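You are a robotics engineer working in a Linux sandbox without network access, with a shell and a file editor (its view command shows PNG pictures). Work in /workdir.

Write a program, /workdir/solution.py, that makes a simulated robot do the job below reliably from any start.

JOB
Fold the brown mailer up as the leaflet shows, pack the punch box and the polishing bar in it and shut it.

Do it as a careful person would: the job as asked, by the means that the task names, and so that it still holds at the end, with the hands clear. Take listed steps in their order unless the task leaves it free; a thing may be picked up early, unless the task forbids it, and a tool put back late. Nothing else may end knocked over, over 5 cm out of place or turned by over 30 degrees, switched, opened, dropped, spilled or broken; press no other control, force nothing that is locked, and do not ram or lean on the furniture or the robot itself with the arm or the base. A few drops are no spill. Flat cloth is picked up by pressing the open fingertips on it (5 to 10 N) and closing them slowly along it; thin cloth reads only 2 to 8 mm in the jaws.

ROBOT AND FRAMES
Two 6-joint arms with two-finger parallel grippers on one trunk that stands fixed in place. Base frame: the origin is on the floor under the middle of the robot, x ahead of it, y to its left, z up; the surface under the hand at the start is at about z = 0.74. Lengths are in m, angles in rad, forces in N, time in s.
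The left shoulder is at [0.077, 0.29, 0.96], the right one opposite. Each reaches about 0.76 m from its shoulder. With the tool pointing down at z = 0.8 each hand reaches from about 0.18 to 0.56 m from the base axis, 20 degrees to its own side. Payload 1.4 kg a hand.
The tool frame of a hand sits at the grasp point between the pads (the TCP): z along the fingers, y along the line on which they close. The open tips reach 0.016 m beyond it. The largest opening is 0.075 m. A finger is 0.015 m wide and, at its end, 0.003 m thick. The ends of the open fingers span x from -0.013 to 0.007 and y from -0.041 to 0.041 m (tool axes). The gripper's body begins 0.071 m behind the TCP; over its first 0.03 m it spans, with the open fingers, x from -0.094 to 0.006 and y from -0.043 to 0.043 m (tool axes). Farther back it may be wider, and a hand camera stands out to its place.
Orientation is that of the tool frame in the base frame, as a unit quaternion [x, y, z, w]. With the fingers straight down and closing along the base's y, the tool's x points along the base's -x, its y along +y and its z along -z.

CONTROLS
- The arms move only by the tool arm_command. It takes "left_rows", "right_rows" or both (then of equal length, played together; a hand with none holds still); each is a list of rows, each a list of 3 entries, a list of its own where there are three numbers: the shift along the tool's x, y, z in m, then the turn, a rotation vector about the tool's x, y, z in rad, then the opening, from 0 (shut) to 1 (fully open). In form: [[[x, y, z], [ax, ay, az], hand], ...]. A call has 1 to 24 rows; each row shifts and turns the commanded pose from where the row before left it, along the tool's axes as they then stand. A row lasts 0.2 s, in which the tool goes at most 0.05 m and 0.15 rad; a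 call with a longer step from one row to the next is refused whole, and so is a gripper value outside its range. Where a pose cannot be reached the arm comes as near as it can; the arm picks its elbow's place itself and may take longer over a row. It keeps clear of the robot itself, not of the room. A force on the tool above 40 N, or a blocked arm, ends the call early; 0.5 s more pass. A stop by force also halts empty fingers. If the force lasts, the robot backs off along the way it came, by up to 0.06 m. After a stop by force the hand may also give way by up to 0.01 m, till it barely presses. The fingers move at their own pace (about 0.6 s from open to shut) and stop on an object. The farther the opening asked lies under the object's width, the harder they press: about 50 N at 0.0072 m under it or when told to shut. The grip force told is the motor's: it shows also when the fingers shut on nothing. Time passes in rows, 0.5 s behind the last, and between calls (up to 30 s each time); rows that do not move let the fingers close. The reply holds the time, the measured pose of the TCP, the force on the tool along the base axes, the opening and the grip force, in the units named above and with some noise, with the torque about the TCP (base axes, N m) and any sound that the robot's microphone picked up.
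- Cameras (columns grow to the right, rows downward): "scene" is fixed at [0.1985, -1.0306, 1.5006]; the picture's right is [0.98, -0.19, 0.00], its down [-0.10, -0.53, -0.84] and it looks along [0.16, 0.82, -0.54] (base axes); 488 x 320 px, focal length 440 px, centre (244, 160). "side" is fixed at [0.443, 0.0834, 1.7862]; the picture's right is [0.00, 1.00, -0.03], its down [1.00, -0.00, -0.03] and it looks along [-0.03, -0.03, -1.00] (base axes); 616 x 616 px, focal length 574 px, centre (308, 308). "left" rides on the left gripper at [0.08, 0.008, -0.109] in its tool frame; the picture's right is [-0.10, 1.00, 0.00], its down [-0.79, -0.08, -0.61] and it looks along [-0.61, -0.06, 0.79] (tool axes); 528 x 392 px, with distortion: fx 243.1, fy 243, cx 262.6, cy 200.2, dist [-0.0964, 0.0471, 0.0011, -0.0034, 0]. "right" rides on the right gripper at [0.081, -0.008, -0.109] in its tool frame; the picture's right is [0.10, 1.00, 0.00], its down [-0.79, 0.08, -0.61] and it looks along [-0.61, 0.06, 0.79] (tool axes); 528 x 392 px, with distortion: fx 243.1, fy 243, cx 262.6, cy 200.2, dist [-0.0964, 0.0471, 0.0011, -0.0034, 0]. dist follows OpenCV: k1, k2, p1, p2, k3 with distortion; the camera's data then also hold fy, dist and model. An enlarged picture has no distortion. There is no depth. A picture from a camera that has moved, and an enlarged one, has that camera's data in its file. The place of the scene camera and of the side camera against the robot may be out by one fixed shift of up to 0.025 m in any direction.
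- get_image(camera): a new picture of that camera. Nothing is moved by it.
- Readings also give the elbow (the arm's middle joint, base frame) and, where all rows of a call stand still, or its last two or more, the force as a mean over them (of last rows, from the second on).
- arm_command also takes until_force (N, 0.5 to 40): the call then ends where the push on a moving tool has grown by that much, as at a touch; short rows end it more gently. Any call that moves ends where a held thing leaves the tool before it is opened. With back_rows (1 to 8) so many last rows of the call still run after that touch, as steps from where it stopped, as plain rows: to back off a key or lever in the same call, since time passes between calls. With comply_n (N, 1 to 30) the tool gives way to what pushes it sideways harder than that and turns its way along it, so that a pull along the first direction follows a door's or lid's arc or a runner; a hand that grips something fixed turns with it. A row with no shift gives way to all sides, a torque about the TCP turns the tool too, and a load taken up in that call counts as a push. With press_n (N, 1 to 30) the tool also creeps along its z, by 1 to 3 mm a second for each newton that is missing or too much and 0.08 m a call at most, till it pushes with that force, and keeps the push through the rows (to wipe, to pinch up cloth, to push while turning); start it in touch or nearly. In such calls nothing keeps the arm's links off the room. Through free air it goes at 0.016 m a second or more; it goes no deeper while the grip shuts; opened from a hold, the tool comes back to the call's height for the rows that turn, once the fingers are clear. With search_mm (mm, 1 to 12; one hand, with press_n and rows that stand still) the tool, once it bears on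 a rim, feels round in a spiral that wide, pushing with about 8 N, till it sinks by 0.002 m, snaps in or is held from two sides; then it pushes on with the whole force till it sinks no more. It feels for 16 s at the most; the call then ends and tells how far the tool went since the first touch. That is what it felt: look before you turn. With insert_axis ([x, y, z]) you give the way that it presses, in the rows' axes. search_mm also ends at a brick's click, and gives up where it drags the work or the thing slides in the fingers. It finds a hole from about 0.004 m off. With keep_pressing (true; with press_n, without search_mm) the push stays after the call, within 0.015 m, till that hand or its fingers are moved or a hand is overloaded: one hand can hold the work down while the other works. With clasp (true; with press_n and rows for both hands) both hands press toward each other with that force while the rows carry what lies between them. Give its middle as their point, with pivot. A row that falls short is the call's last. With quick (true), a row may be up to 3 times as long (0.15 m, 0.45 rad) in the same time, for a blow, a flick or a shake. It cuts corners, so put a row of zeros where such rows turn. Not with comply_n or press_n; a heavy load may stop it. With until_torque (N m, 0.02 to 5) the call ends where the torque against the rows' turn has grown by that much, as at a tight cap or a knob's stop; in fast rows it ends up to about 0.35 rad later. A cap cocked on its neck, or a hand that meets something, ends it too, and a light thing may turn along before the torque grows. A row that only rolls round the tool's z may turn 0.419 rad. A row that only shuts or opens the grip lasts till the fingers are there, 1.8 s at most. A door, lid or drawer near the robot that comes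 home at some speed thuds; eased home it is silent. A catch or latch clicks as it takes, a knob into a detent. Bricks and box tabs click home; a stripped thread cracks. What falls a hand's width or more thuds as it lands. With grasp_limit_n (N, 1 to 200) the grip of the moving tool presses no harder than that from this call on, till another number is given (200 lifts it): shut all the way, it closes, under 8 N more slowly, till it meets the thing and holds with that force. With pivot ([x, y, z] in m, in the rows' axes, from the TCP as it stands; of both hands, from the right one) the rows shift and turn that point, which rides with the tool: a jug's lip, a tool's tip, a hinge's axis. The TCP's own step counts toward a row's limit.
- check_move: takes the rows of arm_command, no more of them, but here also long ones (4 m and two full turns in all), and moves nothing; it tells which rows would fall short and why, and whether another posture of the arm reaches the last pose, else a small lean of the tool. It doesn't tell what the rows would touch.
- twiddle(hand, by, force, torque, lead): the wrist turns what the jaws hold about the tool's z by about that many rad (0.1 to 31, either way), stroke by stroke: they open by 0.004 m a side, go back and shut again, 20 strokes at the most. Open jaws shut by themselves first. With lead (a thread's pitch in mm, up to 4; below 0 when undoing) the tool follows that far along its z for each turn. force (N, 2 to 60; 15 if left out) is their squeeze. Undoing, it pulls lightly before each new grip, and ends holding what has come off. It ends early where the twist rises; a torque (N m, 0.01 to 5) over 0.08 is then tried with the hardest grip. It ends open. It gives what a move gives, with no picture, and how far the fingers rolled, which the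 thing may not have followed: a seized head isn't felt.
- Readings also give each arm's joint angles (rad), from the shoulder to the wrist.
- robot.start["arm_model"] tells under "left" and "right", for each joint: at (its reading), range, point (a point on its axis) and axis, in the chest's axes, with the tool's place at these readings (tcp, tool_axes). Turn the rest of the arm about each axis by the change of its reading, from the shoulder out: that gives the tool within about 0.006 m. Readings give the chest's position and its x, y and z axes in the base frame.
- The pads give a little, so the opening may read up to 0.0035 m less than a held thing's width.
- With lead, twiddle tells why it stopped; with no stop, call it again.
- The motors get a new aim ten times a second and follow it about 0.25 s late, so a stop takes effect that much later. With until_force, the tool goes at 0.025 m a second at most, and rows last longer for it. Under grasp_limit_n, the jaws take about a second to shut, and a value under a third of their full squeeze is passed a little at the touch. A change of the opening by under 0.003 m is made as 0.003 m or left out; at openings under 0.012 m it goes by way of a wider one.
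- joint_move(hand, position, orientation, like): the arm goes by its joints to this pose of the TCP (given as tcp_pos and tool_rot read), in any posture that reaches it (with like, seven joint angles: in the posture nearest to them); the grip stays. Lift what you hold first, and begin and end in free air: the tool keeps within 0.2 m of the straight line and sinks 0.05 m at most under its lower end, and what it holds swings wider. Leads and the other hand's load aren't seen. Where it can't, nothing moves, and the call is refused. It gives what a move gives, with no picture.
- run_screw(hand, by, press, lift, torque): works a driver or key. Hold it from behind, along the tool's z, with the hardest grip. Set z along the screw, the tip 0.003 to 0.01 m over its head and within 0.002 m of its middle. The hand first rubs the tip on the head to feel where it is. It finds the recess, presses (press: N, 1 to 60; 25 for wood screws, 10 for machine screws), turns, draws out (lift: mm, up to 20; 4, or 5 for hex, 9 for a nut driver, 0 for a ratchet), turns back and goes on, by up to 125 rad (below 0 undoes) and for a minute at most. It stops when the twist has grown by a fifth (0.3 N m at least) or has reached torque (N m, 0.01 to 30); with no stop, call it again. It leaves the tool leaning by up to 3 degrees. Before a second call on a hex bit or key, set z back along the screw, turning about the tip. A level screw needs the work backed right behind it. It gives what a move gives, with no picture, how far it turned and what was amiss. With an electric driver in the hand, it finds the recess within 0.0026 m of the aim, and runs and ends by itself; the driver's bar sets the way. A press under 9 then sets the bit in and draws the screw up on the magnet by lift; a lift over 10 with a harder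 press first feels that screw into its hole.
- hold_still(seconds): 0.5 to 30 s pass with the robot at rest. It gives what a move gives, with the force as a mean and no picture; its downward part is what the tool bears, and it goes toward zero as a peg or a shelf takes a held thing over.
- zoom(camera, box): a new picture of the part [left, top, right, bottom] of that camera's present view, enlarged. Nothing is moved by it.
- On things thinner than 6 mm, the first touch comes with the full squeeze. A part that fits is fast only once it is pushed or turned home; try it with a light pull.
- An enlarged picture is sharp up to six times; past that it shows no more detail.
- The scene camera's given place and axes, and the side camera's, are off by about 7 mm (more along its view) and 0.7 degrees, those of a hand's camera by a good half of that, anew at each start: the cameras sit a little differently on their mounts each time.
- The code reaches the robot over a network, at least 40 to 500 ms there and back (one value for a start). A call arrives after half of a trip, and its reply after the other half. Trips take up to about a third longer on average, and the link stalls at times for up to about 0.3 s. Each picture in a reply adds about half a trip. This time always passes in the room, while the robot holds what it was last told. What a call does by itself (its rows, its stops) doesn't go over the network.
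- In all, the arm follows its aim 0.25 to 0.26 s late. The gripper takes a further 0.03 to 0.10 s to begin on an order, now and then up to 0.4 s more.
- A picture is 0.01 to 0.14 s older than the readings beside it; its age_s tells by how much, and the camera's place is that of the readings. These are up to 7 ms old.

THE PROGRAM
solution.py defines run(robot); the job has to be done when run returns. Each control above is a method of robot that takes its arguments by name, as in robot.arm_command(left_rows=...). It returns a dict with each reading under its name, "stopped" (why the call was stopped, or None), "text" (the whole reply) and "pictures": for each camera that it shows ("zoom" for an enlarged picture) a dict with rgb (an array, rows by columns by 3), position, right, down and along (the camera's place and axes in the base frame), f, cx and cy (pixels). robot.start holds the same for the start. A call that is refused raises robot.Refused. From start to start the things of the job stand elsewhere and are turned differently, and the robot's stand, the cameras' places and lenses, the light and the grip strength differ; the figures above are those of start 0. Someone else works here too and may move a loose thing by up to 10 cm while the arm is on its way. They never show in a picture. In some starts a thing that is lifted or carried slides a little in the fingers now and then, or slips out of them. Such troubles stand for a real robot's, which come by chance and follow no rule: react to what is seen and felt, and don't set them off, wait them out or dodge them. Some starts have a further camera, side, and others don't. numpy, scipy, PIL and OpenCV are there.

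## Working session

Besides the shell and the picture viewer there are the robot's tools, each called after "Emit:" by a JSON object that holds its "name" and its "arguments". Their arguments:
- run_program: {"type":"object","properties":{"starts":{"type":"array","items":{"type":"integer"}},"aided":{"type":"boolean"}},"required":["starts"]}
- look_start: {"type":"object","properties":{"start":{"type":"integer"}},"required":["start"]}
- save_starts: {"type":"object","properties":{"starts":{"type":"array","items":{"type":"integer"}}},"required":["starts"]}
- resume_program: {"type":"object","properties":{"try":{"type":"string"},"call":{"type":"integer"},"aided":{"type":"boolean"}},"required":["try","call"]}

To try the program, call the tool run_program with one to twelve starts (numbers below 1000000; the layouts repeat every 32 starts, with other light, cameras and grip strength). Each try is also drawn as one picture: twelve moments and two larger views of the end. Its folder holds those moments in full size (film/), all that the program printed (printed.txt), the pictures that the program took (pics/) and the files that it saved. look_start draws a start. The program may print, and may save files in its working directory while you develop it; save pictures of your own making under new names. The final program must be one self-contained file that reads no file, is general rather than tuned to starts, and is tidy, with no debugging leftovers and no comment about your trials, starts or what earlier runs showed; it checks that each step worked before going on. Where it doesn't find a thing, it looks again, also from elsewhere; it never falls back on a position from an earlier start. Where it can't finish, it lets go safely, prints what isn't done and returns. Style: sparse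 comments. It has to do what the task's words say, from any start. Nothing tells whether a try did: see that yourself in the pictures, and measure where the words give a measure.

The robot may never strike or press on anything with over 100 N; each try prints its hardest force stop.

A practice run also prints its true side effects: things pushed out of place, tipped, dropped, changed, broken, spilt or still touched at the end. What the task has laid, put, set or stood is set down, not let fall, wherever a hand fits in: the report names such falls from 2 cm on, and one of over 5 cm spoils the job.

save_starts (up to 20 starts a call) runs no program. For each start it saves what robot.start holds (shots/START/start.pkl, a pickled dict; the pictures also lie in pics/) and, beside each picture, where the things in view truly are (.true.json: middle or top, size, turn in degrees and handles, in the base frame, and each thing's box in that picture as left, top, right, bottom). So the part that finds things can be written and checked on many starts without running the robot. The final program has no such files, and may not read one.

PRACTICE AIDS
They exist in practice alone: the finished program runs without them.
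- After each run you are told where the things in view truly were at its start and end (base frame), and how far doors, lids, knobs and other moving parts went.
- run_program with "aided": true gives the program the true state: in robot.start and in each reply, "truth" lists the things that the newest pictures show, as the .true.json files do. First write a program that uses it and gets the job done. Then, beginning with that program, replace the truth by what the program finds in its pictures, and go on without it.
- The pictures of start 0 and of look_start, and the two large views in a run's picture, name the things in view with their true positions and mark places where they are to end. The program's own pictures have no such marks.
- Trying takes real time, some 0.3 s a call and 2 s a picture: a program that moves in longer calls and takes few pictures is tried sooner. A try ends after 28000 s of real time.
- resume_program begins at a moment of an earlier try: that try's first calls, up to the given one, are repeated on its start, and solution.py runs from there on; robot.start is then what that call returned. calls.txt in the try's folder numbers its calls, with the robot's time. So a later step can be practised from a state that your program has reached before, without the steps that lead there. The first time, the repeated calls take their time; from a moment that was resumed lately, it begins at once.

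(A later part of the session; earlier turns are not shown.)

```bash
cd /workdir; cat src/a_geom.py src/b_mailer.py src/c_arm.py
```

```text
"""Folds the brown mailer up, packs the punch box and the polishing bar in it and shuts it.

Base-frame lengths are in m. Places on the mailer and finger gaps are in mm, creases and yaws in degrees.
"""
import itertools
import re
from contextlib import suppress
from dataclasses import dataclass, replace
from functools import partial

import cv2
import numpy as np
from scipy.optimize import least_squares, minimize
from scipy.sparse.csgraph import dijkstra
from scipy.spatial.distance import cdist
from scipy.spatial.transform import Rotation


class Trouble(Exception):
    """A step could not be carried through."""


# ---------------------------------------------------------------- geometry

def vec(*values):
    return np.array(values, float)


def norm(v):
    return np.linalg.norm(v, axis=-1)


def unit(v):
    return v / np.maximum(norm(v), 1e-12)[..., None]


def sin(degrees):
    return np.sin(np.radians(degrees))


def cos(degrees):
    return np.cos(np.radians(degrees))


def wrap(degrees, period=360):
    return (degrees + period / 2) % period - period / 2


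def rot(vector):
    return Rotation.from_rotvec(vector).as_matrix()


def rotvec(matrix):
    return Rotation.from_matrix(matrix).as_rotvec()


def about(axis, degrees):
    return rot(axis * np.radians(degrees))


def axes_of(x, z):
    return np.stack([x, np.cross(z, x), z], -1)


AHEAD, LEFT, UP = np.eye(3)
ZERO = np.zeros(3)
DOWN = np.diag([-1., 1., -1.])
TABLE = .74


def box_distance(points, boxes):
    """Signed distance from each point to the nearest of the boxes (axes, middle, half size)."""
    axes, middle, half = (np.array(part) for part in zip(*boxes))
    local = points.reshape(-1, 3) @ axes - middle[:, None] @ axes
    out = np.abs(local) - half[:, None]
    return (norm(np.maximum(out, 0)) + np.minimum(out.max(-1), 0)).min(0).reshape(points.shape[:-1])


def upright_box(low, high):
    return np.eye(3), (vec(*low) + high) / 2, (vec(*high) - low) / 2


def in_polygon(outline, points):
    a, b = outline[:, None], np.roll(outline, -1, 0)[:, None]
    rise = b[..., 1] - a[..., 1]
    cut = a[..., 0] + (points[:, 1] - a[..., 1]) * (b[..., 0] - a[..., 0]) / np.where(rise == 0, 1, rise)
    return (((a[..., 1] > points[:, 1]) != (b[..., 1] > points[:, 1])) & (points[:, 0] < cut)).sum(0) % 2 == 1


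def apart(balls, others):
    """Distance from each ball (x, y, z, radius) to the nearest of the others."""
    gaps = cdist(balls[..., :3].reshape(-1, 3), others[:, :3]) - others[:, 3]
    return gaps.min(1).reshape(balls.shape[:-1]) - balls[..., 3]


def shaded(eye, points, balls):
    """Which points are hidden from the eye by the balls."""
    ray, to = unit(points - eye), balls[:, :3] - eye
    along = ray @ to.T
    hit = (to * to).sum(1) - along ** 2 < balls[:, 3] ** 2
    return (hit & (along > 0) & (along - balls[:, 3] < norm(points - eye)[:, None])).any(1)


# ---------------------------------------------------------------- the mailer

def cut_blank():
    """name: (parent, hinge point, hinge axis, outline) for each panel of the flat blank."""
    def both(half):
        return half + [(-u, v) for u, v in half[::-1]]

    ear = [(75, 50), (114, 50), (117.5, 53.5), (117.5, 87.7), (93.5, 102.5), (75, 103.5)]
    panels = {
        'floor': (None, (0, 0), (0, 0), both([(78, -47.5), (78, 47.5)])),
        'front': ('floor', (0, -47.5), (-1, 0),
                  both([(5.5, -96.8), (9.5, -100.8), (11, -106.3), (75, -106.3), (75, -47.5)])),
        'back': ('floor', (0, 47.5), (1, 0), both([(75, 47.5), (75, 106.5)])),
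        'lid': ('back', (0, 106.5), (1, 0), both([(67, 106.5), (67, 198)])),
        'tuck': ('lid', (0, 198), (1, 0), both([(62, 198), (62, 229.5), (59.3, 239.5), (52, 246.8), (42, 249.5)]))}
    for end, sign in (('R', 1), ('L', -1)):
        for name, parent, hinge, outline in (
                ('front_ear', 'front', 75, [(u, -v) for u, v in ear]),
                ('back_ear', 'back', 75, ear),
                ('outer', 'floor', 78, [(78, -48.6), (137.3, -48.6), (137.3, 48.6), (78, 48.6)]),
                ('top', 'outer' + end, 137.3, [(137.3, -44.3), (144.2, -44.3), (144.2, 44.3), (137.3, 44.3)]),
                ('inner', 'top' + end, 144.2, [(144.2, -44.3), (200.7, -41.5), (200.7, 41.5), (144.2, 44.3)]),
                ('wing', 'lid', 67, [(67, 107.5), (84.5, 112), (101, 125), (116.3, 146.5), (116.3, 172.5), (67, 190)])):
            panels[name + end] = (parent, (sign * hinge, 0), (0, -sign), [(sign * u, v) for u, v in outline])
    for name, (parent, point, axis, outline) in panels.items():
        outline = vec(*outline) / 1e3
        if cv2.contourArea(outline.astype('f4'), True) < 0:
            outline = outline[::-1]
        panels[name] = (parent, vec(*point, 0) / 1e3, vec(*axis, 0), outline)
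    return panels


PANELS = cut_blank()
NAMES = list(PANELS)
PARENT = [NAMES.index(panel[0] or 'floor') for panel in PANELS.values()]
HINGE_POINT, HINGE_AXIS = (np.array([panel[k] for panel in PANELS.values()]) for k in (1, 2))
OUTLINE = [panel[3] for panel in PANELS.values()]
HALF_CARD = .0015


def carried_panels():
    """carried[i, j] tells whether panel j moves with the hinge of panel i."""
    carried = np.eye(len(NAMES), dtype=bool)
    for j in range(1, len(NAMES)):
        carried[:, j] |= carried[:, PARENT[j]]
    return carried


def panel_edges(step=.005):
    """For points round each panel: the panel, the crease they lie on (0 at a cut), their place and outward normal."""
    rows = []
    for i, outline in enumerate(OUTLINE):
        for a, b in zip(outline, np.roll(outline, -1, 0)):
            count, along = max(1, round(norm(b - a) / step)), unit(b - a)
            points = a + (b - a) * ((np.arange(count) + .5) / count)[:, None]
            out = vec(along[1], -along[0])
            creases = np.max([in_polygon(other, points + out * .0004) * max(i, j) for j, other in enumerate(OUTLINE)], 0)
            tab = (np.abs(points[:, 0]) > .2) & (np.abs(points[:, 1]) < .012)
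            rows += [(i, crease, *point, 0, *out, 0) for crease, point in zip(creases[~tab], points[~tab])]
    rows = np.array(rows)
    return *rows[:, :2].T.astype(int), rows[:, 2:5], rows[:, 5:]


def panel_bounds():
    """For each panel, lines (a, b, c) such that a x + b y < c holds within it."""
    bounds = np.tile(vec(0, 0, 1), (len(NAMES), max(map(len, OUTLINE)), 1))
    for lines, outline in zip(bounds, OUTLINE):
        hull = cv2.convexHull(outline.astype('f4'))[:, 0]
        normals = unit(np.roll(hull, -1, 0) - hull)[:, ::-1] * (1, -1)
        lines[:len(hull)] = np.c_[normals, (normals * hull).sum(1)]
    return bounds


CARRIED, BOUNDS = carried_panels(), panel_bounds()
EDGE_PANEL, EDGE_CREASE, EDGE_POINT, EDGE_OUT = panel_edges()


class Mailer:
    """The floor's place (x, y, yaw) and the 16 creases (0 flat, 90 folded), as a hand of one side sees them.

    Places on it are given in the flat blank: w toward that side, v toward the lid, z to the inside.
    """

    def __init__(self, state, side=-1, rock=0, lift=0):
        self.state, self.side = np.array(state, float), side
        self.pose = self.state[:3]
        turns = rot(HINGE_AXIS * np.radians(np.r_[0, self.state[3:]])[:, None])
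        flat = about(UP, self.pose[2])
        axes = [about(flat[:, 0], rock) @ flat]
        keel = vec(0, -.0475 * np.sign(rock), 0)
        origins = [vec(*self.pose[:2], TABLE + HALF_CARD + lift / 1e3) + (flat - axes[0]) @ keel]
        for i in range(1, len(NAMES)):
            parent = PARENT[i]
            axes.append(axes[parent] @ turns[i])
            origins.append(origins[parent] + (axes[parent] - axes[i]) @ HINGE_POINT[i])
        self.axes, self.origins = np.array(axes), np.array(origins)

    def index(self, panel):
        return NAMES.index(panel if panel in PANELS else panel + ('L' if self.side > 0 else 'R'))

    def __getitem__(self, panel):
        return self.state[2 + self.index(panel)]

    def of(self, hand):
        return Mailer(self.state, hand.side)

    def to(self, pose=None, rock=0, lift=0, **creases):
        state = self.state.copy()
        state[:3] = self.pose if pose is None else pose
        for panel, angle in creases.items():
            state[2 + self.index(panel)] = angle
        return Mailer(state, self.side, rock, lift)

    def toward(self, pose, part):
        step = vec(*pose) - self.pose
        return self.pose + vec(*step[:2], wrap(step[2])) * part

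    def dir(self, w, v, z, panel='floor'):
        return self.axes[self.index(panel)] @ vec(-self.side * w, v, z)

    def at(self, w, v, z, panel='floor'):
        return self.origins[self.index(panel)] + self.dir(w, v, z, panel) / 1e3

    def grip(self, panel, w, v, heading, camera, force=None):
        """A pinch on a panel: the fingers point along the heading in its plane, the camera to either side."""
        z = self.dir(cos(heading), sin(heading), 0, panel)
        x = self.dir(sin(heading), -cos(heading), 0, panel) * camera
        return Way(self.at(w, v, 0, panel), axes_of(x, z), force=force)

    def placed(self, panels, points):
        return self.origins[panels] + np.einsum('nij,nj->ni', self.axes[panels], points)

    def near(self, pose, distance, turn):
        return norm(self.pose[:2] - pose[:2]) < distance and abs(wrap(self.pose[2] - pose[2])) < turn

    def corners(self):
        return np.vstack([origin + outline @ axes[:, :2].T
                          for axes, origin, outline in zip(self.axes, self.origins, OUTLINE)])

    def boxes(self):
        return [(axes, origin + axes[:, :2] @ (outline.max(0) + outline.min(0)) / 2,
                 vec(*np.ptp(outline, axis=0) / 2, HALF_CARD))
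                for axes, origin, outline in zip(self.axes, self.origins, OUTLINE)]

    def depths(self, eye, points):
        """How far in front of each point its ray meets each panel; minus infinity where it misses."""
        start, rays = (eye - self.origins)[:, None] @ self.axes, unit(points - eye) @ self.axes
        lengths = -start[..., 2] / np.where(rays[..., 2] == 0, 1e-9, rays[..., 2])
        hits = start + lengths[..., None] * rays
        hits[..., 2] = -1
        inside = (lengths > 0) & ((BOUNDS @ np.swapaxes(hits, 1, 2)).max(1) < 0)
        return np.where(inside, norm(points - eye) - lengths, -np.inf)

    def hides(self, eye, points):
        return self.depths(eye, points).max(0) > .002


def flat_blank(pose):
    return Mailer([*pose] + [0] * 16)


# ---------------------------------------------------------------- the arms

Q_LOW = vec(-2.583, -1.536, .39, -1.536, .035, -2.059)
Q_HIGH = vec(3.019, 2.059, 3.054, 1.536, 3.107, 2.059)
UPPER_ARM, FOREARM, ELBOW_BEND, WRIST = .264, .2522, .2402, .074
WRIST_TO_TCP, TCP_TO_TIP = vec(.0438, 0, .1665), vec(0, 0, .016)
STIFFNESS, FRICTION = vec(80, 80, 80, 10, 10, 10), vec(.3, .55, .55, .06, .05, .05)
GIVE = vec(0, .018, .013, .084, .105, 0)
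CAMERA_MOUNT = {1: (vec(.080, .008, -.1093), rot(np.radians([-28.45, -31.38, 91.8]))),
                -1: (vec(.080, -.008, -.1086), rot(np.radians([-30.58, -27.72, 81.1])))}
OPEN = 75
FINGER_BALLS = vec((1.5, 1.5, 11, 5), (0, 2, 2, 7), (-10, 2, 1, 6), (-1, 3, -11, 8), (-19, 3, -11, 8), (-2, 6, -27, 10),
                   (-19, 5, -27, 10), (-34, 4, -28, 8), (-4, 9, -45, 12), (-28, 8, -45, 12), (-54, 6, -45, 10),
                   (-78, 6, -54, 10)) / 1e3
BODY_BALLS = vec(*[(x, y, -80, 24) for x in (-74, -44, -14) for y in (-23, 0, 23)],
                 *[(-43, 0, z, 33) for z in (-115, -150, -185)],
                 (15, 0, -122, 13), (42, 0, -122, 13), (86, -10, -122, 24), (86, 10, -122, 24)) / 1e3


def mount_point(side):
    return vec(.06, .3 * side, .96)


def forward(side, q):
    """TCP, tool axes and the arm's joint places; q may be a stack of postures."""
    q = np.asarray(q)[..., None]
    yaw = -side * q[..., 0, :]
    out, across = AHEAD * np.cos(yaw) + LEFT * np.sin(yaw), LEFT * np.cos(yaw) - AHEAD * np.sin(yaw)

    def link(pitch):
        return out * np.sin(pitch) + UP * np.cos(pitch)

    pitch = q[..., 1:4, :].sum(-2)
    shoulder = mount_point(side) + .02 * out
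    elbow = shoulder + UPPER_ARM * link(q[..., 1, :])
    cuff = elbow + FOREARM * link(q[..., 1, :] + q[..., 2, :] - ELBOW_BEND)
    wrist = cuff + WRIST * link(pitch)
    axes = (np.stack([link(pitch + np.pi / 2), across, link(pitch)], -1)
            @ rot(-side * (q[..., 4, :] - np.pi / 2) * AHEAD) @ rot(-side * q[..., 5, :] * UP))
    return wrist + axes @ WRIST_TO_TCP, axes, (shoulder, elbow, cuff, wrist, across)


def inverse(side, tcp, axes):
    """The posture for a TCP pose, or None beyond the arm's length."""
    wrist = tcp - axes @ WRIST_TO_TCP - mount_point(side)
    yaw = np.arctan2(wrist[1], wrist[0])
    out, across, z = vec(np.cos(yaw), np.sin(yaw), 0), vec(-np.sin(yaw), np.cos(yaw), 0), axes[:, 2]
    pitch = np.arctan2(z @ out, z[2]) % (2 * np.pi)
    reach, height = wrist @ out - .02 - WRIST * np.sin(pitch), wrist[2] - WRIST * np.cos(pitch)
    fold = (reach ** 2 + height ** 2 - UPPER_ARM ** 2 - FOREARM ** 2) / (2 * UPPER_ARM * FOREARM)
    if abs(fold) > 1:
        return None
    elbow = np.arccos(fold)
    lift = np.arctan2(reach, height) - np.arctan2(FOREARM * np.sin(elbow), UPPER_ARM + FOREARM * fold)
    x = out * np.cos(pitch) - UP * np.sin(pitch)
    return vec(-side * yaw, lift, elbow + ELBOW_BEND, pitch - lift - elbow - ELBOW_BEND,
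               np.pi / 2 + side * np.arcsin(np.clip(z @ across, -1, 1)),
               -side * np.arctan2(axes[:, 0] @ np.cross(z, x), axes[:, 0] @ x))


def sag(q):
    """How far the joints give under the arm's weight, beyond their readings."""
    lift, elbow, cuff, wrist = (q[..., k] for k in (1, 2, 3, 4))
    pitch = lift + elbow + cuff
    hand = (WRIST + .05 * np.sin(wrist)) * np.sin(pitch)
    forearm = hand + FOREARM * np.sin(lift + elbow - ELBOW_BEND)
    levers = [0 * lift, forearm + UPPER_ARM * np.sin(lift), forearm, hand, -.05 * np.cos(wrist) * np.cos(pitch), 0 * lift]
    return np.stack(levers, -1) * GIVE


def joint_room(q):
    return -1 if q is None else min((q - Q_LOW).min(), (Q_HIGH - q).min())


def tip_corner(axes, normal, gap=0):
    """From the middle of the fingertips to their corner that first meets a face with this normal."""
    x, y, _ = np.clip(normal @ axes / .08, -1, 1)
    return axes @ vec(1.5 - 5.5 * x, -(gap / 2 + 3) * y, 0) / 1e3


@dataclass
class Way:
    """A waypoint: fingertips, tool axes, finger gap and the force to exert. None keeps what was."""
    tip: np.ndarray = None
    axes: np.ndarray = None
    gap: float = None
    force: np.ndarray = None

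    def shifted(self, by):
        return replace(self, tip=self.tip + by)


class Hand:
    """One arm: its calibration, the waypoint it is sent to and the rows that wait to be played."""

    def __init__(self, name, side, reading):
        self.name, self.side = name, side
        self.errors = np.zeros(18)
        self.load = np.zeros((0, 4))
        self.read(reading)
        self.restart(min(OPEN, self.opening))
        self.adrift = False

    def read(self, reading):
        self.tcp = vec(*reading[self.name + '_tcp_pos']), Rotation.from_quat(reading[self.name + '_tool_rot']).as_matrix()
        self.measured = inverse(self.side, *self.tcp)
        self.opening, self.angles = reading[self.name + '_opening'] * 1e3, list(reading[self.name + '_joint angles'])

    def restart(self, gap):
        self.command, self.sent = self.tcp, (Way(*self.tool(self.measured), gap, ZERO), self.measured, np.zeros(6))
        self.adrift = True
        self.cancel()

    def calibrate(self, errors):
        self.errors = errors
        self.sent = replace(self.way, **dict(zip(('tip', 'axes'), self.tool(self.q)))), self.q, self.slack
        self.cancel()

    def cancel(self):
        self.way, self.q, self.slack, self.rows = *self.sent, []

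    def tool(self, q, errors=None):
        """True fingertips and tool axes. The errors: joint zeros, shift and turn of the arm and of its camera."""
        errors = self.errors if errors is None else errors
        tcp, axes, _ = forward(self.side, q + errors[:6] + sag(q))
        tilt, base = rot(errors[9:12]), mount_point(self.side)
        return base + errors[6:9] + (tcp + axes @ TCP_TO_TIP - base) @ tilt.T, tilt @ axes

    def posture(self, tip, axes):
        tilt, base = rot(self.errors[9:12]), mount_point(self.side)
        q = inverse(self.side, base + (tip - axes @ TCP_TO_TIP - base - self.errors[6:9]) @ tilt, tilt.T @ axes)
        return None if q is None else q - self.errors[:6] - sag(q - self.errors[:6])

    def camera(self, q, errors=None):
        errors = self.errors if errors is None else errors
        tip, axes = self.tool(q, errors)
        place, turn = CAMERA_MOUNT[self.side]
        return tip + axes @ (place + errors[12:15] - TCP_TO_TIP), axes @ rot(errors[15:]) @ turn

    def aim(self, azimuth, lean, roll=0):
        """Tool axes: the fingers lean by so much toward an azimuth, counted from ahead toward the other side."""
        return about(UP, -self.side * azimuth) @ about(LEFT, -lean) @ DOWN @ about(UP, -self.side * roll)

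    def balls(self, q, gap=None):
        """Balls (x, y, z, radius) that fill the hand, its load and the arm; q may be a stack."""
        finger = FINGER_BALLS + vec(0, (self.way.gap if gap is None else gap) / 2e3, 0, 0)
        local = np.vstack([finger, finger * vec(1, -1, 1, 1), self.load, BODY_BALLS])
        tip, axes = self.tool(q)
        places = tip[..., None, :] + (local[:, :3] - TCP_TO_TIP) @ np.swapaxes(axes, -1, -2)
        shoulder, elbow, cuff, wrist, across = forward(self.side, q + self.errors[:6])[2]
        motor = np.cross(unit(wrist - cuff), across)
        knee = elbow + .057 * np.cross(unit(cuff - elbow), across)
        arm = [(wrist + k * motor, .038) for k in (.04, .065, .088)] + [((wrist + cuff) / 2, .034)]
        arm += [(cuff + (knee - cuff) * k, .046) for k in np.linspace(0, 1, 7)]
        arm += [(elbow + (shoulder - elbow) * k, .05) for k in np.linspace(0, 1, 5)]
        places = np.concatenate([places, np.stack([place for place, _ in arm], -2)], -2)
        radii = np.broadcast_to(np.r_[local[:, 3], [radius for _, radius in arm]], places.shape[:-1])
        return np.concatenate([places, radii[..., None]], -1)

    def jacobian(self, q):
        tips = self.tool(q + np.vstack([np.zeros(6), np.eye(6) * 1e-5]))[0]
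        return (tips[1:] - tips[0]).T / 1e-5

    def lag(self):
        """How far the fingertips are from their waypoint."""
        return self.tool(self.measured)[0] - self.way.tip

    def add(self, way):
        """Queues one row. The joints are springs, so the command leads by the force and by their friction."""
        q = self.posture(way.tip, way.axes)
        if joint_room(q) < -.05:
            raise Trouble(f'the {self.name} arm cannot reach')
        self.slack = np.clip(self.slack + (q - self.q) / .004, -1, 1)
        lead = (way.force @ self.jacobian(q) + .8 * FRICTION * self.slack) / STIFFNESS
        self.rows.append((*forward(self.side, np.clip(q + lead, Q_LOW, Q_HIGH))[:2], way))
        self.q, self.way = q, way

    def line(self, *ways, step=.03):
        for way in ways:
            a = self.way
            b = replace(a, **{key: value for key, value in vars(way).items() if value is not None})
            turn = rotvec(a.axes.T @ b.axes)
            count = int(np.ceil(max(1, norm(b.tip - a.tip) / step, norm(turn) / .09, norm(b.force - a.force) / 3.5) - 1e-6))
            for k in np.arange(1, count + 1) / count:
                self.add(Way(a.tip + (b.tip - a.tip) * k, a.axes @ rot(turn * k), b.gap, a.force + (b.force - a.force) * k))

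    def pause(self, rows, **change):
        self.line(*[Way(**change)] * rows)

    def shift(self, by, step=.03):
        self.line(Way(force=ZERO), Way(self.way.tip + by), step=step)

    def withdraw(self, distance, gap=None):
        self.line(Way(gap=gap, force=ZERO))
        self.pause(2)
        self.shift(-distance * self.way.axes[:, 2])

    def swing(self, q, gap):
        """Goes to a posture in a straight line of the joints."""
        start = self.q
        tips, axes = self.tool(np.linspace(start, q, 21))
        turns = norm(rotvec(np.swapaxes(axes[:-1], 1, 2) @ axes[1:]))
        count = int(20 * max(norm(np.diff(tips, axis=0)).max() / .04, turns.max() / .125, np.abs(q - start).max() / 2.6)) + 1
        for tip, axes in zip(*self.tool(np.linspace(start, q, count + 1)[1:])):
            self.add(Way(tip, axes, gap, ZERO))
```

```bash
cd /workdir; cat src/e_rig.py src/f_scout.py; cat dr2.py; cat dry.py; cat mk.py
```

```text
# ---------------------------------------------------------------- the robot

FIXTURES = [upright_box((-1, -2, 0), (2, 2, TABLE)),
            upright_box((-.2, -.34, .8), (.185, .34, .875)),
            upright_box((-.2, -.06, .8), (.06, .06, 2))]
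JOINT_LEVER = vec(.45, .45, .3, .25, .22, .15)
MARGIN = .016


class Rig:
    """Moves the two arms round what is known to be in the way."""

    def __init__(self, robot):
        self.robot = robot
        self.hands = self.left, self.right = Hand('left', 1, robot.start), Hand('right', -1, robot.start)
        self.mailer = self.edge = self.holder = None
        self.items, self.widths = {}, {hand: .31 for hand in self.hands}
        self.random, self.clicked = np.random.default_rng(0), False

    def other(self, hand):
        return self.right if hand is self.left else self.left

    def go(self, **options):
        """Plays the queued rows of both hands together."""
        moving, count = [hand for hand in self.hands if hand.rows], max(len(hand.rows) for hand in self.hands)
        goals = {hand: hand.rows or [(*hand.command, hand.way)] for hand in self.hands}
        goals = {hand: rows + rows[-1:] * (count - len(rows)) for hand, rows in goals.items()}
        rows, steps = {hand.name + '_rows': [] for hand in moving}, []
        for step in range(count):
            aims = [goals[hand][step] for hand in moving]
            moves = [(tcp - hand.command[0], rotvec(hand.command[1].T @ axes)) for hand, (tcp, axes, _) in zip(moving, aims)]
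            parts = int(max(max(norm(shift) / .049, norm(turn) / .148) for shift, turn in moves)) + 1
            steps += [step] * parts
            for hand, (shift, turn), (tcp, axes, way) in zip(moving, moves, aims):
                for k in range(parts):
                    local = shift @ hand.command[1] @ rot(turn * k / parts) / parts
                    rows[hand.name + '_rows'].append([local.tolist(), (turn / parts).tolist(), min(1., way.gap / OPEN)])
                hand.command = tcp, axes
        for hand in moving:
            hand.sent, hand.rows = (hand.way, hand.q, hand.slack), []
        for start in range(0, len(steps), 24):
            reply = self.robot.arm_command(**{key: part[start:start + 24] for key, part in rows.items()}, **options)
            # A flap that folds away between the jaws reads as a lost hold; the move is then taken up again.
            lost = re.search(r'row (\d+).*left the tool', reply['stopped'] or '')
            if lost and not any(len(hand.load) for hand in self.hands):
                before = {hand: hand.tcp for hand in self.hands}
                self.take(dict(reply, stopped=None))
                for hand in self.hands:
                    hand.command, hand.adrift = hand.tcp if hand in moving else before[hand], True
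                    hand.rows = goals[hand][steps[start:][:int(lost[1])][-1]:]
                return self.go(**options)
            self.take(reply)

    def take(self, reply):
        for hand in self.hands:
            hand.read(reply)
        self.clicked |= 'click' in str(reply.get('heard'))
        reason = reply['stopped'] or next((str(text) for key, text in reply.items() if 'out of reach' in key), None)
        if reason:
            for hand in self.hands:
                hand.restart(hand.way.gap)
            raise Trouble(reason)

    def braced(self, hand):
        """Plays the hand's rows while the other hand leans against their push."""
        other, share = self.other(hand), vec(.8, .8, 0)
        force = other.way.force + hand.sent[0].force * share
        for _, _, way in hand.rows:
            other.add(replace(other.way, force=force - way.force * share))
        self.go()

    def settle(self, hand):
        """Plays the queued rows, then makes up for what a dragged load has held the hand back."""
        self.go()
        goal = hand.way.tip
        for _ in range(2):
            short = (goal - hand.way.tip - hand.lag()) * (1, 1, 0)
            if norm(short) > .005 and self.ease(hand, hand.way.shifted(short)) > 0:
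                hand.line(hand.way.shifted(short), Way(), step=.008)
                self.go()
        hand.line(Way(goal), step=.012)

    def wait(self, seconds):
        self.go()
        self.take(self.robot.hold_still(seconds=seconds))

    def leaflet(self):
        """x beyond which the leaflet may stand."""
        return max(.625, (self.edge or 0) + .39)

    def room(self):
        slant = about(LEFT, 25)
        return FIXTURES + [upright_box((.3, self.widths[self.left] + .09, 0), (2, 2, .82)),
                           upright_box((.2, -2, 0), (2, -self.widths[self.right] - .08, .79)),
                           (slant, vec(self.leaflet(), 0, TABLE) + slant[:, 0] * .5, vec(.5, 2, 2))]

    def obstacles(self):
        items = [item_box(name, pose) for name, pose in self.items.items()]
        return self.room() + items + (self.mailer.boxes() if self.mailer else [])

    def ease(self, hand, *ways):
        """How much room the joints have at the worst of these waypoints; below 0 if one cannot be taken."""
        postures = [hand.posture(way.tip, way.axes) for way in ways]
        least = min(map(joint_room, postures))
        if least < 0:
            return -1
        balls = hand.balls(np.array(postures), 0)[:, 2 * len(FINGER_BALLS) + len(hand.load):]
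        return least - .03 if (box_distance(balls[..., :3], self.room()) > balls[..., 3]).all() else -1

    def clearance(self, hand, balls):
        """How far each ball of this arm is from the room's things and from the other arm."""
        other = self.other(hand)
        return np.minimum(box_distance(balls[..., :3], self.obstacles()) - balls[..., 3], apart(balls, other.balls(other.q)))

    def route(self, hand, goal, gap):
        """Postures that lead to the goal: the shortest free way through a map that is checked only where needed."""
        ends = hand.balls(np.array([hand.q, goal]), gap)
        given = self.clearance(hand, ends) - .003

        def free(a, b, margin):
            balls = hand.balls(np.linspace(a, b, int(np.abs(b - a) @ JOINT_LEVER / .025) + 3), gap)
            eased = given[:, None] + .25 * norm(balls[..., :3] - ends[:, None, :, :3])
            return (self.clearance(hand, balls) >= np.minimum(margin, eased.min(0))).all()

        if free(hand.q, goal, MARGIN):
            return [goal]
        nodes = [hand.q, goal, hand.posture(vec(.33, .3 * hand.side, .97), hand.aim(50, 15))]
        for tip, axes in zip(*hand.tool(np.array(nodes[:2]))):
            for way in (UP, -axes[:, 2], LEFT * hand.side, unit(UP + LEFT * hand.side)):
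                nodes += [hand.posture(tip + way * length, axes) for length in (.04, .1)]
        for margin, more in ((MARGIN, 30), (MARGIN * .7, 50), (MARGIN * .4, 80)):
            for blend in self.random.dirichlet((1, 1, .5), more):
                nodes.append(blend @ np.array(nodes[:3]) + self.random.normal(0, .07, 6) / JOINT_LEVER * .7)
            nodes = nodes[:2] + [q for q in nodes[2:] if joint_room(q) > .03 and free(q, q, margin)]
            cost = cdist(*[np.array(nodes) * JOINT_LEVER] * 2) + .02
            checked = set()
            for _ in range(400):
                before = dijkstra(cost, indices=1, return_predecessors=True)[1]
                if before[0] < 0:
                    break
                path = [0]
                while path[-1] != 1:
                    path.append(before[path[-1]])
                for a, b in zip(path, path[1:]):
                    if (a, b) not in checked and not free(nodes[a], nodes[b], margin):
                        cost[a, b] = cost[b, a] = np.inf
                        break
                    checked.add((a, b))
                else:
                    return [nodes[k] for k in path[1:]]
        raise Trouble(f'the {hand.name} arm finds no free way')

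    def travel(self, hand, way, room=.06):
        """Queues a free way to a waypoint; an idle other hand makes room. The fingers close early and open late."""
        goal = hand.posture(way.tip, way.axes)
        if joint_room(goal) < 0:
            raise Trouble(f'the {hand.name} arm cannot reach')
        other = self.other(hand)
        if other.way.gap == OPEN and apart(hand.balls(goal, way.gap), other.balls(other.q)).min() < room:
            self.go()
            self.retire(other)
        start = len(hand.rows)
        for q in self.route(hand, goal, way.gap):
            hand.swing(q, min(way.gap, hand.way.gap))
        for _, _, passed in hand.rows[start:][-4:]:
            passed.gap = way.gap

    def visit(self, hand, q):
        self.travel(hand, Way(*hand.tool(q), OPEN), 0)
        hand.pause(1)
        self.anchor(hand)

    def retire(self, *hands):
        for hand in hands:
            self.travel(hand, Way(vec(.31, .3 * hand.side, .98), hand.aim(55, 32), OPEN), -1)
            self.anchor(hand)

    def anchor(self, hand):
        """Plays the queued rows. After a stop the commanded pose is known only roughly; a joint move sets it anew."""
        self.go()
        if hand.adrift:
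            with suppress(self.robot.Refused):
                self.take(self.robot.joint_move(hand=hand.name, position=hand.command[0].tolist(), like=hand.angles,
                                                orientation=Rotation.from_matrix(hand.command[1]).as_quat().tolist()))
            hand.adrift = False


# ---------------------------------------------------------------- looking

SEEN = .5
BENCH = PLAN[::3, ::3].reshape(-1, 3)
BENCH = BENCH[(np.abs(BENCH[:, 1]) < .33) & (BENCH[:, 0] < .63)]


class Scout(Rig):
    """Takes pictures and keeps up with where the mailer and the items are."""

    def __init__(self, robot):
        super().__init__(robot)
        self.lenses = {name: View(picture) for name, picture in robot.start['pictures'].items()}
        self.fixed = [name for name in self.lenses if name not in ('left', 'right')]
        self.greys, self.views, self.firm = {}, [], []

    def lens(self, camera, postures):
        """A camera as it stands with the arms in these postures."""
        lens = self.lenses[camera]
        for hand, q in zip(self.hands, postures):
            if hand.name == camera:
                lens.eye, lens.axes = hand.camera(q)
        lens.blind(np.vstack([hand.balls(q, hand.opening if q is hand.measured else OPEN) for hand, q in zip(self.hands, postures)]))
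        return lens

    def picture(self, camera, points=None):
        """A view from a camera, enlarged round the given points."""
        lens = self.lens(camera, [hand.measured for hand in self.hands])
        pixels = vec(ZERO[:2], lens.size) if points is None else lens.project(points).clip(0, lens.size)
        part = max(((np.ptp(pixels, axis=0) + lens.size * .08) / lens.size).max(), 1 / 6)
        if part > .84:
            view = View(self.robot.get_image(camera=camera)['pictures'][camera])
        else:
            corner = ((pixels.min(0) + pixels.max(0) - lens.size * part) / 2).clip(0, lens.size * (1 - part))
            box = np.r_[corner, corner + lens.size * part].astype(int).tolist()
            view = View(self.robot.zoom(camera=camera, box=box)['pictures']['zoom'])
        view.camera, view.eye, view.axes, view.balls = camera, lens.eye, lens.axes, lens.balls
        view.doubt = (.001, .001) if camera in self.fixed else (.0015, .005)
        bare = BENCH[BENCH[:, 0] > (self.edge or .4) + .02]
        if self.mailer:
            bare = bare[(box_distance(bare, self.mailer.boxes()) > .025) & ~self.mailer.hides(view.eye, bare)]
        if (grey := view.table_colour(bare)) is not None:
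            self.greys[camera] = grey
        view.balance(self.greys.get(camera, np.full(3, 128, 'f4')))
        return view

    def viewpoints(self, hand, target, count, distances):
        """Random free postures from which the hand's camera looks down at the target, past its fingers."""
        place, found = CAMERA_MOUNT[hand.side][0], []
        for _ in range(count * 60):
            axes = hand.aim(*self.random.uniform((-10, 0, -60), (115, 55, 110)))
            sight = axes @ vec(-sin(20), 0, cos(20))
            q = hand.posture(target - sight * self.random.uniform(*distances) - axes @ (place - TCP_TO_TIP), axes)
            if sight[2] < -sin(33) and joint_room(q) > .1 and self.clearance(hand, hand.balls(q, OPEN)).min() > .025:
                found.append(q)
                if len(found) == count:
                    break
        return found

    def lens_with(self, camera, hand, q):
        return self.lens(camera, [q if each is hand else each.measured for each in self.hands])

    def scan(self, hand, points, wanted):
        """A view of as many of the wanted points of the table as may be; those shown are then wanted less."""
        targets = self.random.choice(points, 8, p=wanted / wanted.sum())
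        options = [q for target in targets for q in self.viewpoints(hand, target, 3, (.3, .42))]
        self.visit(hand, max(options, key=lambda q: self.lens_with(hand.name, hand, q).shows(points) @ wanted, default=hand.q))
        view = self.picture(hand.name)
        wanted[view.shows(points)] *= .2
        return view

    def survey(self):
        """Finds the flat blank, calibrates arms and cameras on it, then finds the table's edge and the items."""
        self.mailer = None
        self.retire(*self.hands)
        wide = [self.picture(camera) for camera in self.lenses]
        wanted = np.ones(len(BENCH))
        for hand in self.hands * 3:
            pose, score = find_blank(wide)
            if score > .6:
                break
            wide.append(self.scan(hand, BENCH, wanted))
            self.retire(hand)
        self.mailer = flat_blank(pose)
        shots, stills = self.tour()
        good = [shot for shot in shots if register(shot[2], pose)]
        for _ in range(2):
            if min(sum(owner is hand for owner, _, _ in good) for hand in self.hands) < 4:
                raise Trouble('the blank is not where it seemed to be')
            errors, found, misfits = solve_errors(self.hands, good, pose)
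            for hand, q, view in shots:
                view.eye, view.axes = hand.camera(q, errors[self.hands.index(hand)])
            pose, good = found, [shot for shot in shots if register(shot[2], found)]
        if np.percentile(misfits, 80) > 3:
            raise Trouble('the views of the blank disagree')
        for hand, each in zip(self.hands, errors):
            hand.calibrate(each)
        self.mailer = flat_blank(pose)
        self.fixed = [view.camera for view in stills if register(view, pose)]
        for view in stills + wide:
            source = next((still for still in stills if still.camera == view.camera), None)
            if source:
                self.lenses[view.camera].eye, self.lenses[view.camera].axes = view.eye, view.axes = source.eye, source.axes
        views = [view for view in wide if view.camera in self.fixed] + [view for _, _, view in good]
        self.edge = -find_table_edge(views, self.mailer, -AHEAD, (-.46, -.15), (-.3, .3))
        self.widths = {hand: find_table_edge(views, self.mailer, LEFT * hand.side, (.26, .58), (self.edge + .02, .7))
                       for hand in self.hands}
        for name in ITEM_HALF:
            self.locate(name, views)

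    def tour(self):
        """Views of the blank by each hand from varied postures, and the least hidden one by each fixed camera."""
        stops, shots, stills = {}, [], {}
        for hand in self.hands:
            postures, chosen = self.viewpoints(hand, self.mailer.at(0, 50, 0), 60, (.2, .33)), []
            while postures and len(chosen) < 9:
                chosen.append(max(postures, key=lambda q: norm(np.array(chosen + [hand.q]) - q).min()))
            stops[hand] = chosen
        for hand, count in ((self.left, 5), (self.right, 9), (self.left, 4)):
            for _ in range(min(count, len(stops[hand])) + 1):
                for camera in self.fixed:
                    shown = len(shown_edges(self.lens(camera, [each.measured for each in self.hands]), self.mailer)[0])
                    if shown > stills.get(camera, (0,))[0] * 1.2:
                        stills[camera] = shown, self.picture(camera, self.mailer.corners())
                if count and stops[hand]:
                    self.visit(hand, stops[hand].pop(np.argmin(np.abs(np.array(stops[hand]) - hand.q).max(1))))
                    view = self.picture(hand.name)
                    view.tips = find_fingertips(hand, view)
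                    shots.append((hand, hand.measured, view))
                    count -= 1
            self.retire(hand)
        return shots, [view for _, view in stills.values()]

    def locate(self, name, views=()):
        """Finds an item on the table: in the given views, else in new ones, first where it was last."""
        low, high = vec(self.edge, -self.widths[self.right]), vec(self.leaflet(), self.widths[self.left])
        last = self.items.get(name, (.4, .3 if name == 'punch box' else -.3))[:2]
        points = PLAN[::4, ::4].reshape(-1, 3)
        points = points[((points[:, :2] > low) & (points[:, :2] < high)).all(1)]
        wanted = 1 / (norm(points[:, :2] - last) + .06) ** 3
        for attempt in range(8):
            finds = [find_item(view, name, (low + high) / 2, (high - low) / 2) for view in views]
            pose, score = max(finds, key=lambda find: find[1], default=(None, 0))
            if score > .5 - .03 * attempt:
                self.items[name] = pose
                return pose
            idle = [hand for hand in self.hands if hand is not self.holder]
            hand = max(idle, key=lambda hand: wanted @ (points[:, 1] * hand.side > 0))
            views = [self.scan(hand, points, wanted)] + [self.picture(camera) for camera in self.fixed[:attempt]]
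        raise Trouble(f'the {name} is nowhere to be seen')

    def vantage(self, hand, worked):
        """A posture from which the hand sees much of the mailer, the worked panels most, and hides little."""
        weights = np.array([1 if name in worked else .2 for name in NAMES])

        def worth(q):
            lenses = [self.lens_with(camera, hand, q) for camera in [hand.name] + self.fixed]
            seen = [np.bincount(shown_edges(lens, self.mailer)[0], minlength=len(NAMES)) for lens in lenses]
            if 'floor' in worked:
                seen[0][0] = len(shown_inside(lenses[0], self.mailer))
            return (np.sqrt(seen[0]) + np.sqrt(sum(seen))) @ weights - np.abs(q - hand.q) @ JOINT_LEVER * 5

        target = self.mailer.corners().mean(0)
        return max(self.viewpoints(hand, target, 24, (.27, .4)), key=worth, default=hand.q)

    def glance(self, worked=(), wide=False):
        """Updates the mailer from where the cameras are; worked panels may stand anywhere. Tells how well it fits."""
        cameras = [hand.name for hand in self.hands if hand is not self.holder] + self.fixed
        self.views = [self.picture(camera, None if wide else self.mailer.corners()) for camera in cameras]
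        found, share = track(self.views, self.mailer, [name for name in worked if name not in self.firm], self.firm)
        if share > SEEN:
            self.mailer = found
        return share

    def look(self, worked=(), moving=True):
        """Glances from good places till the mailer fits well and holds no surprise."""
        lost = False
        for attempt in range(6):
            for hand in [hand for hand in self.hands if hand is not self.holder]:
                if lost and attempt % 2:
                    self.retire(hand)
                elif moving or attempt:
                    self.visit(hand, self.vantage(hand, worked))
            before = self.mailer.corners()
            share = self.glance(['back', 'lid', 'front', 'tuck', *worked] if lost and attempt > 1 else worked, lost)
            lost = share <= SEEN
            if share > max(SEEN, .65 - .04 * attempt) and norm(self.mailer.corners() - before).max() < .06:
                return
        raise Trouble('the mailer cannot be made out')


__name__='x'; exec(open('dry.py').read())
def trial(label,pose,creases,act,firm=(),n=1,edge=.25):
    global JOB
    STIFFNESS[:]=STIFF0*1e5
    m=Mock(n); JOB=m.job=j=Dry(m); j.T=truth(n); j.EDGE=edge; j.W=EDGES[n][1:]; j.pics=0; j.ITEMS=False; j.survey(); j.lid_hand=j.left
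    j.mailer=flat_blank(pose).to(**creases); j.firm=list(firm); m.notes.clear()
    try: act(j); r='ok'
    except Trouble as e: r=f'FAIL {e} '+'<'.join(f'{f.name}:{f.lineno}' for f in traceback.extract_tb(e.__traceback__)[::-1] if 'g_job' in f.filename)
    print(label,pose,r,m.n,*['\n     '+x[:150] for x in m.notes[:4]])
EARS={k+e:90 for k in('front_ear','back_ear') for e in 'LR'}; OPENBOX=dict(EARS,front=79,back=68,lid=17)
SIDES={k+e:90 for k in('outer','top','inner') for e in 'LR'}; BOX=dict(EARS,**SIDES,front=90,back=90,lid=9)
"""Kinematic dry run of src: dry.py start[:edge] ...   (env V=1 verbose)"""
exec(open('off.py').read())
import os,json,io,contextlib,traceback
from scipy.spatial import cKDTree
STIFF0=STIFFNESS.copy()
def shell(x,y,z,d=9):
    g=np.stack(np.meshgrid(*[np.linspace(a,b,max(2,int((b-a)/d)+1)) for a,b in(x,y,z)],indexing='ij'),-1)
    m=np.ones(g.shape[:3],bool); m[1:-1,1:-1,1:-1]=False; return g[m]
FIN=[]
for z in np.arange(16,-59,-4.):
    x0=np.interp(-z,(-16,10,30,45,50),(-4,-27,-44,-69,-90)); t=np.interp(-z,(-16,10,30,48),(3,6,13.5,20))
    for x in np.linspace(x0,7,int((7-x0)/7)+2): FIN+=[(x,0,z),(x,t*(1 if x>-30 else .6),z)]
FIN=np.array(FIN)
RIGID=np.vstack([shell((-94,7),(-42,42),(-101,-60),12),[(-43+30*np.cos(a),30*np.sin(a),z) for a in np.arange(0,6.28,.45) for z in range(-200,-100,14)],shell((0,70),(-10,10),(-128,-116),12),shell((66,106),(-26,26),(-138,-106),12)])
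def cloud(side,q,gap):
    p,R,(S,E,J,W,n)=forward(side,q); f=FIN+[0,gap/2,0]; X=np.vstack([f,f*[1,-1,1],RIGID])/1e3
    k=np.cross(unit(W-J),n); E=E+.057*np.cross(unit(J-E),n)
    return p+X@R.T,X[:,2],np.array([[*(a+(c-a)*t),r] for a,c,r,m in((W+.04*k,W+.088*k,.04,3),(W,J,.032,3),(J,E,.046,12)) for t in np.linspace(0,1,m)])
def apart2(a,aa,c,ca):
    ta,tc=cKDTree(a),cKDTree(c)
    return min(ta.query(c,distance_upper_bound=.06)[0].min(),(ta.query(ca[:,:3])[0]-ca[:,3]).min(),(tc.query(aa[:,:3])[0]-aa[:,3]).min(),(np.linalg.norm(aa[:,None,:3]-ca[:,:3],axis=2)-aa[:,3:]-ca[:,3]).min()-.015)
def truth(n):
    T={}
    for f in glob.glob(f'shots/{n}/pics/*.true.json'):
        d=json.load(open(f))
        for t in (d if isinstance(d,list) else d['things']): T[t['name']]=t
    return T
def where(depth=2):
    return '<'.join(f'{f.name}:{f.lineno}' for f in traceback.extract_stack()[::-1] if 'g_job' in f.filename and f.name not in('achieve','work','run','<lambda>'))
class Mock:
    def __init__(s,n,check=True):
        s.start=pickle.load(open(f'shots/{n}/start.pkl','rb')); s.r={k:v for k,v in s.start.items() if k!='pictures'}; s.r['stopped']=None; s.t=s.n=0; s.notes=[]; s.check=check
        s.low={}; s.P={h:(vec(*s.r[h+'_tcp_pos']),Rotation.from_quat(s.r[h+'_tool_rot']).as_matrix()) for h in('left','right')}
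    def arm_command(s,**a):
        bad={}; w=where(); n=len(a.get('left_rows') or a.get('right_rows')); s.n+=1; job=s.job
        def note(k,d,lim):
            if d<lim: bad[k]=min(bad.get(k,9),d)
        for i in range(n):
            for h in job.hands:
                if h.name+'_rows' not in a: continue
                d,t,g=a[h.name+'_rows'][i]; assert np.linalg.norm(d)<=.05 and np.linalg.norm(t)<=.15 and 0<=g<=1
                p,R=s.P[h.name]; s.P[h.name]=p,R=p+R@d,R@rot(t); s.r[h.name+'_tcp_pos']=p; s.r[h.name+'_tool_rot']=Rotation.from_matrix(R).as_quat()
                s.r[h.name+'_opening']=max(g*.075,.036 if len(h.load) or w.startswith('pick') else .002 if w.startswith('pinch') else 0)
            if not s.check: continue
            Q=[inverse(h.side,*s.P[h.name]) for h in job.hands]
            C=[cloud(h.side,q,s.r[h.name+'_opening']*1e3) for h,q in zip(job.hands,Q)]; note('HANDS',apart2(C[0][0],C[0][2],C[1][0],C[1][2]),.008)
            for h,q,(X,z,arm) in zip(job.hands,Q,C):
                if h.name+'_rows' not in a: continue
                note(h.name[0]+' joint',min(joint_room(q),q[2]-ELBOW_BEND-.1),.04); note(h.name[0]+' PLATE',box_distance(X,FIXTURES[1:2]).min(),.008); note(h.name[0]+' LEAFLET',box_distance(X,job.room()[-3:]).min(),.0)
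                note(h.name[0]+' table',X[z<-.012,2].min()-.74,.004)
                for k,p in job.items.items():
                    if not w.startswith(('pick','set_down','park')): note(h.name[0]+' ITEM '+k,box_distance(X,[item_box(k,p)]).min(),.01)
                if 'pick' not in w and 'park' not in w: s.low.setdefault(w.split('<')[-1].split(':')[0],[]).append(X[X[:,2]<.766,:2])
        s.t+=.7+.2*n; job.clicked|=w.startswith('lock')
        if bad: s.notes.append(f'{w}: '+', '.join(f'{k} {v*1e3:.0f}' for k,v in bad.items()))
        return dict(s.r)
    def hold_still(s,seconds): s.t+=seconds; return dict(s.r)
class Dry(Job):
    def survey(s):
        s.retire(*s.hands); s.mailer=flat_blank(truepose(list(s.T.values()))); s.edge=s.EDGE; s.widths={s.left:s.W[0]+.004,s.right:s.W[1]+.004}
        s.items={k:vec(*s.T[k]['centre'][:2],s.T[k]['yaw']) for k in ITEM_HALF if s.ITEMS}
    def picture(s,camera,points=None): s.pics+=1
    def recover(s): raise
    def locate(s,name,views=()): pass
    def packed(s,name): return name not in s.items
    def achieve(s,*a):
        try: return Job.achieve(s,*a)
        except Trouble as e: s.failed=e; raise RuntimeError
    def parking(s,hand,name,boxes,least):
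        p=Job.parking(s,hand,name,boxes,least); s.robot.notes.append(f'park {name[:3]} {least*1e3-5:.0f}->'+(f'{p[1]} {s.spare(name,[p[1]],boxes)[0]*1e3:.0f}' if p else 'NONE')); return p
RNG=np.random.default_rng(int(os.environ.get('SEED',0)))
def track(views,mailer,worked,firm):
    p=float(os.environ.get('P',0)) if worked and not JOB.holder else 0; return mailer.to(mailer.pose+RNG.uniform(-1,1,3)*(.001,.001,.3)*p),.8
def find_item(view,name,*a,**k): return JOB.items[name].copy(),1
EDGES=pickle.load(open('edges.pkl','rb'))
def dry(n,edge=None,check=True,cls=Dry):
    global JOB
    STIFFNESS[:]=STIFF0*1e5
    m=Mock(n,check); JOB=m.job=j=cls(m); j.T=truth(n); j.EDGE=edge or round(EDGES[n][0]-.004,2); j.W=EDGES[n][1:]; j.pics=0; j.ITEMS=True; t0=time.time()
    try:
        j.work()
        m.result='ok'
    except RuntimeError: e=j.failed; m.result=f'FAIL {e} '+'<'.join(f'{f.name}:{f.lineno}' for f in traceback.extract_tb(e.__traceback__)[::-1] if 'g_job' in f.filename and f.name not in('achieve','work'))
    print(n,j.EDGE,m.result,m.n,'calls',round(m.t),'s',j.pics,'pics','cpu',round(time.time()-t0))
    for x in m.notes: print('   ',x)
    return m
if __name__=='__main__':
    for a in sys.argv[1:]: dry(int(a.split(':')[0]),float(a.split(':')[1]) if ':' in a else None,'Q' not in os.environ)
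"""mk.py [final] [key=value ...] [from=run:stage]  -> solution.py"""
import sys,glob,pickle,base64
src=''.join(open(f).read() for f in sorted(glob.glob('/workdir/src/[a-g]*.py'))).rstrip()+'\n'
if sys.argv[1:]==['final']: open('/workdir/solution.py','w').write(src); sys.exit()
cfg={}
for a in sys.argv[1:]:
    k,v=a.split('=')
    if k=='from':
        run,stage=v.split(':'); d,=glob.glob(f'/workdir/runs/{run}*' if '_' not in run else f'/workdir/runs/{run}')
        st=[s for s in pickle.load(open(d+'/log.pkl','rb'))['states'] if s['stage']==int(stage)][0]
        cfg['resume']=base64.b64encode(pickle.dumps(st)).decode(); print('resume',d.split('/')[-1],'call',st['n'])
    else: cfg[k]=eval(v)
off=src[:src.index('# ---------------------------------------------------------------- the job')].count('\n')
open('/workdir/solution.py','w').write(src+f'\nOFFSET = {off}\nCFG = {cfg!r}\n'+open('/workdir/dev/hook.py').read())
```

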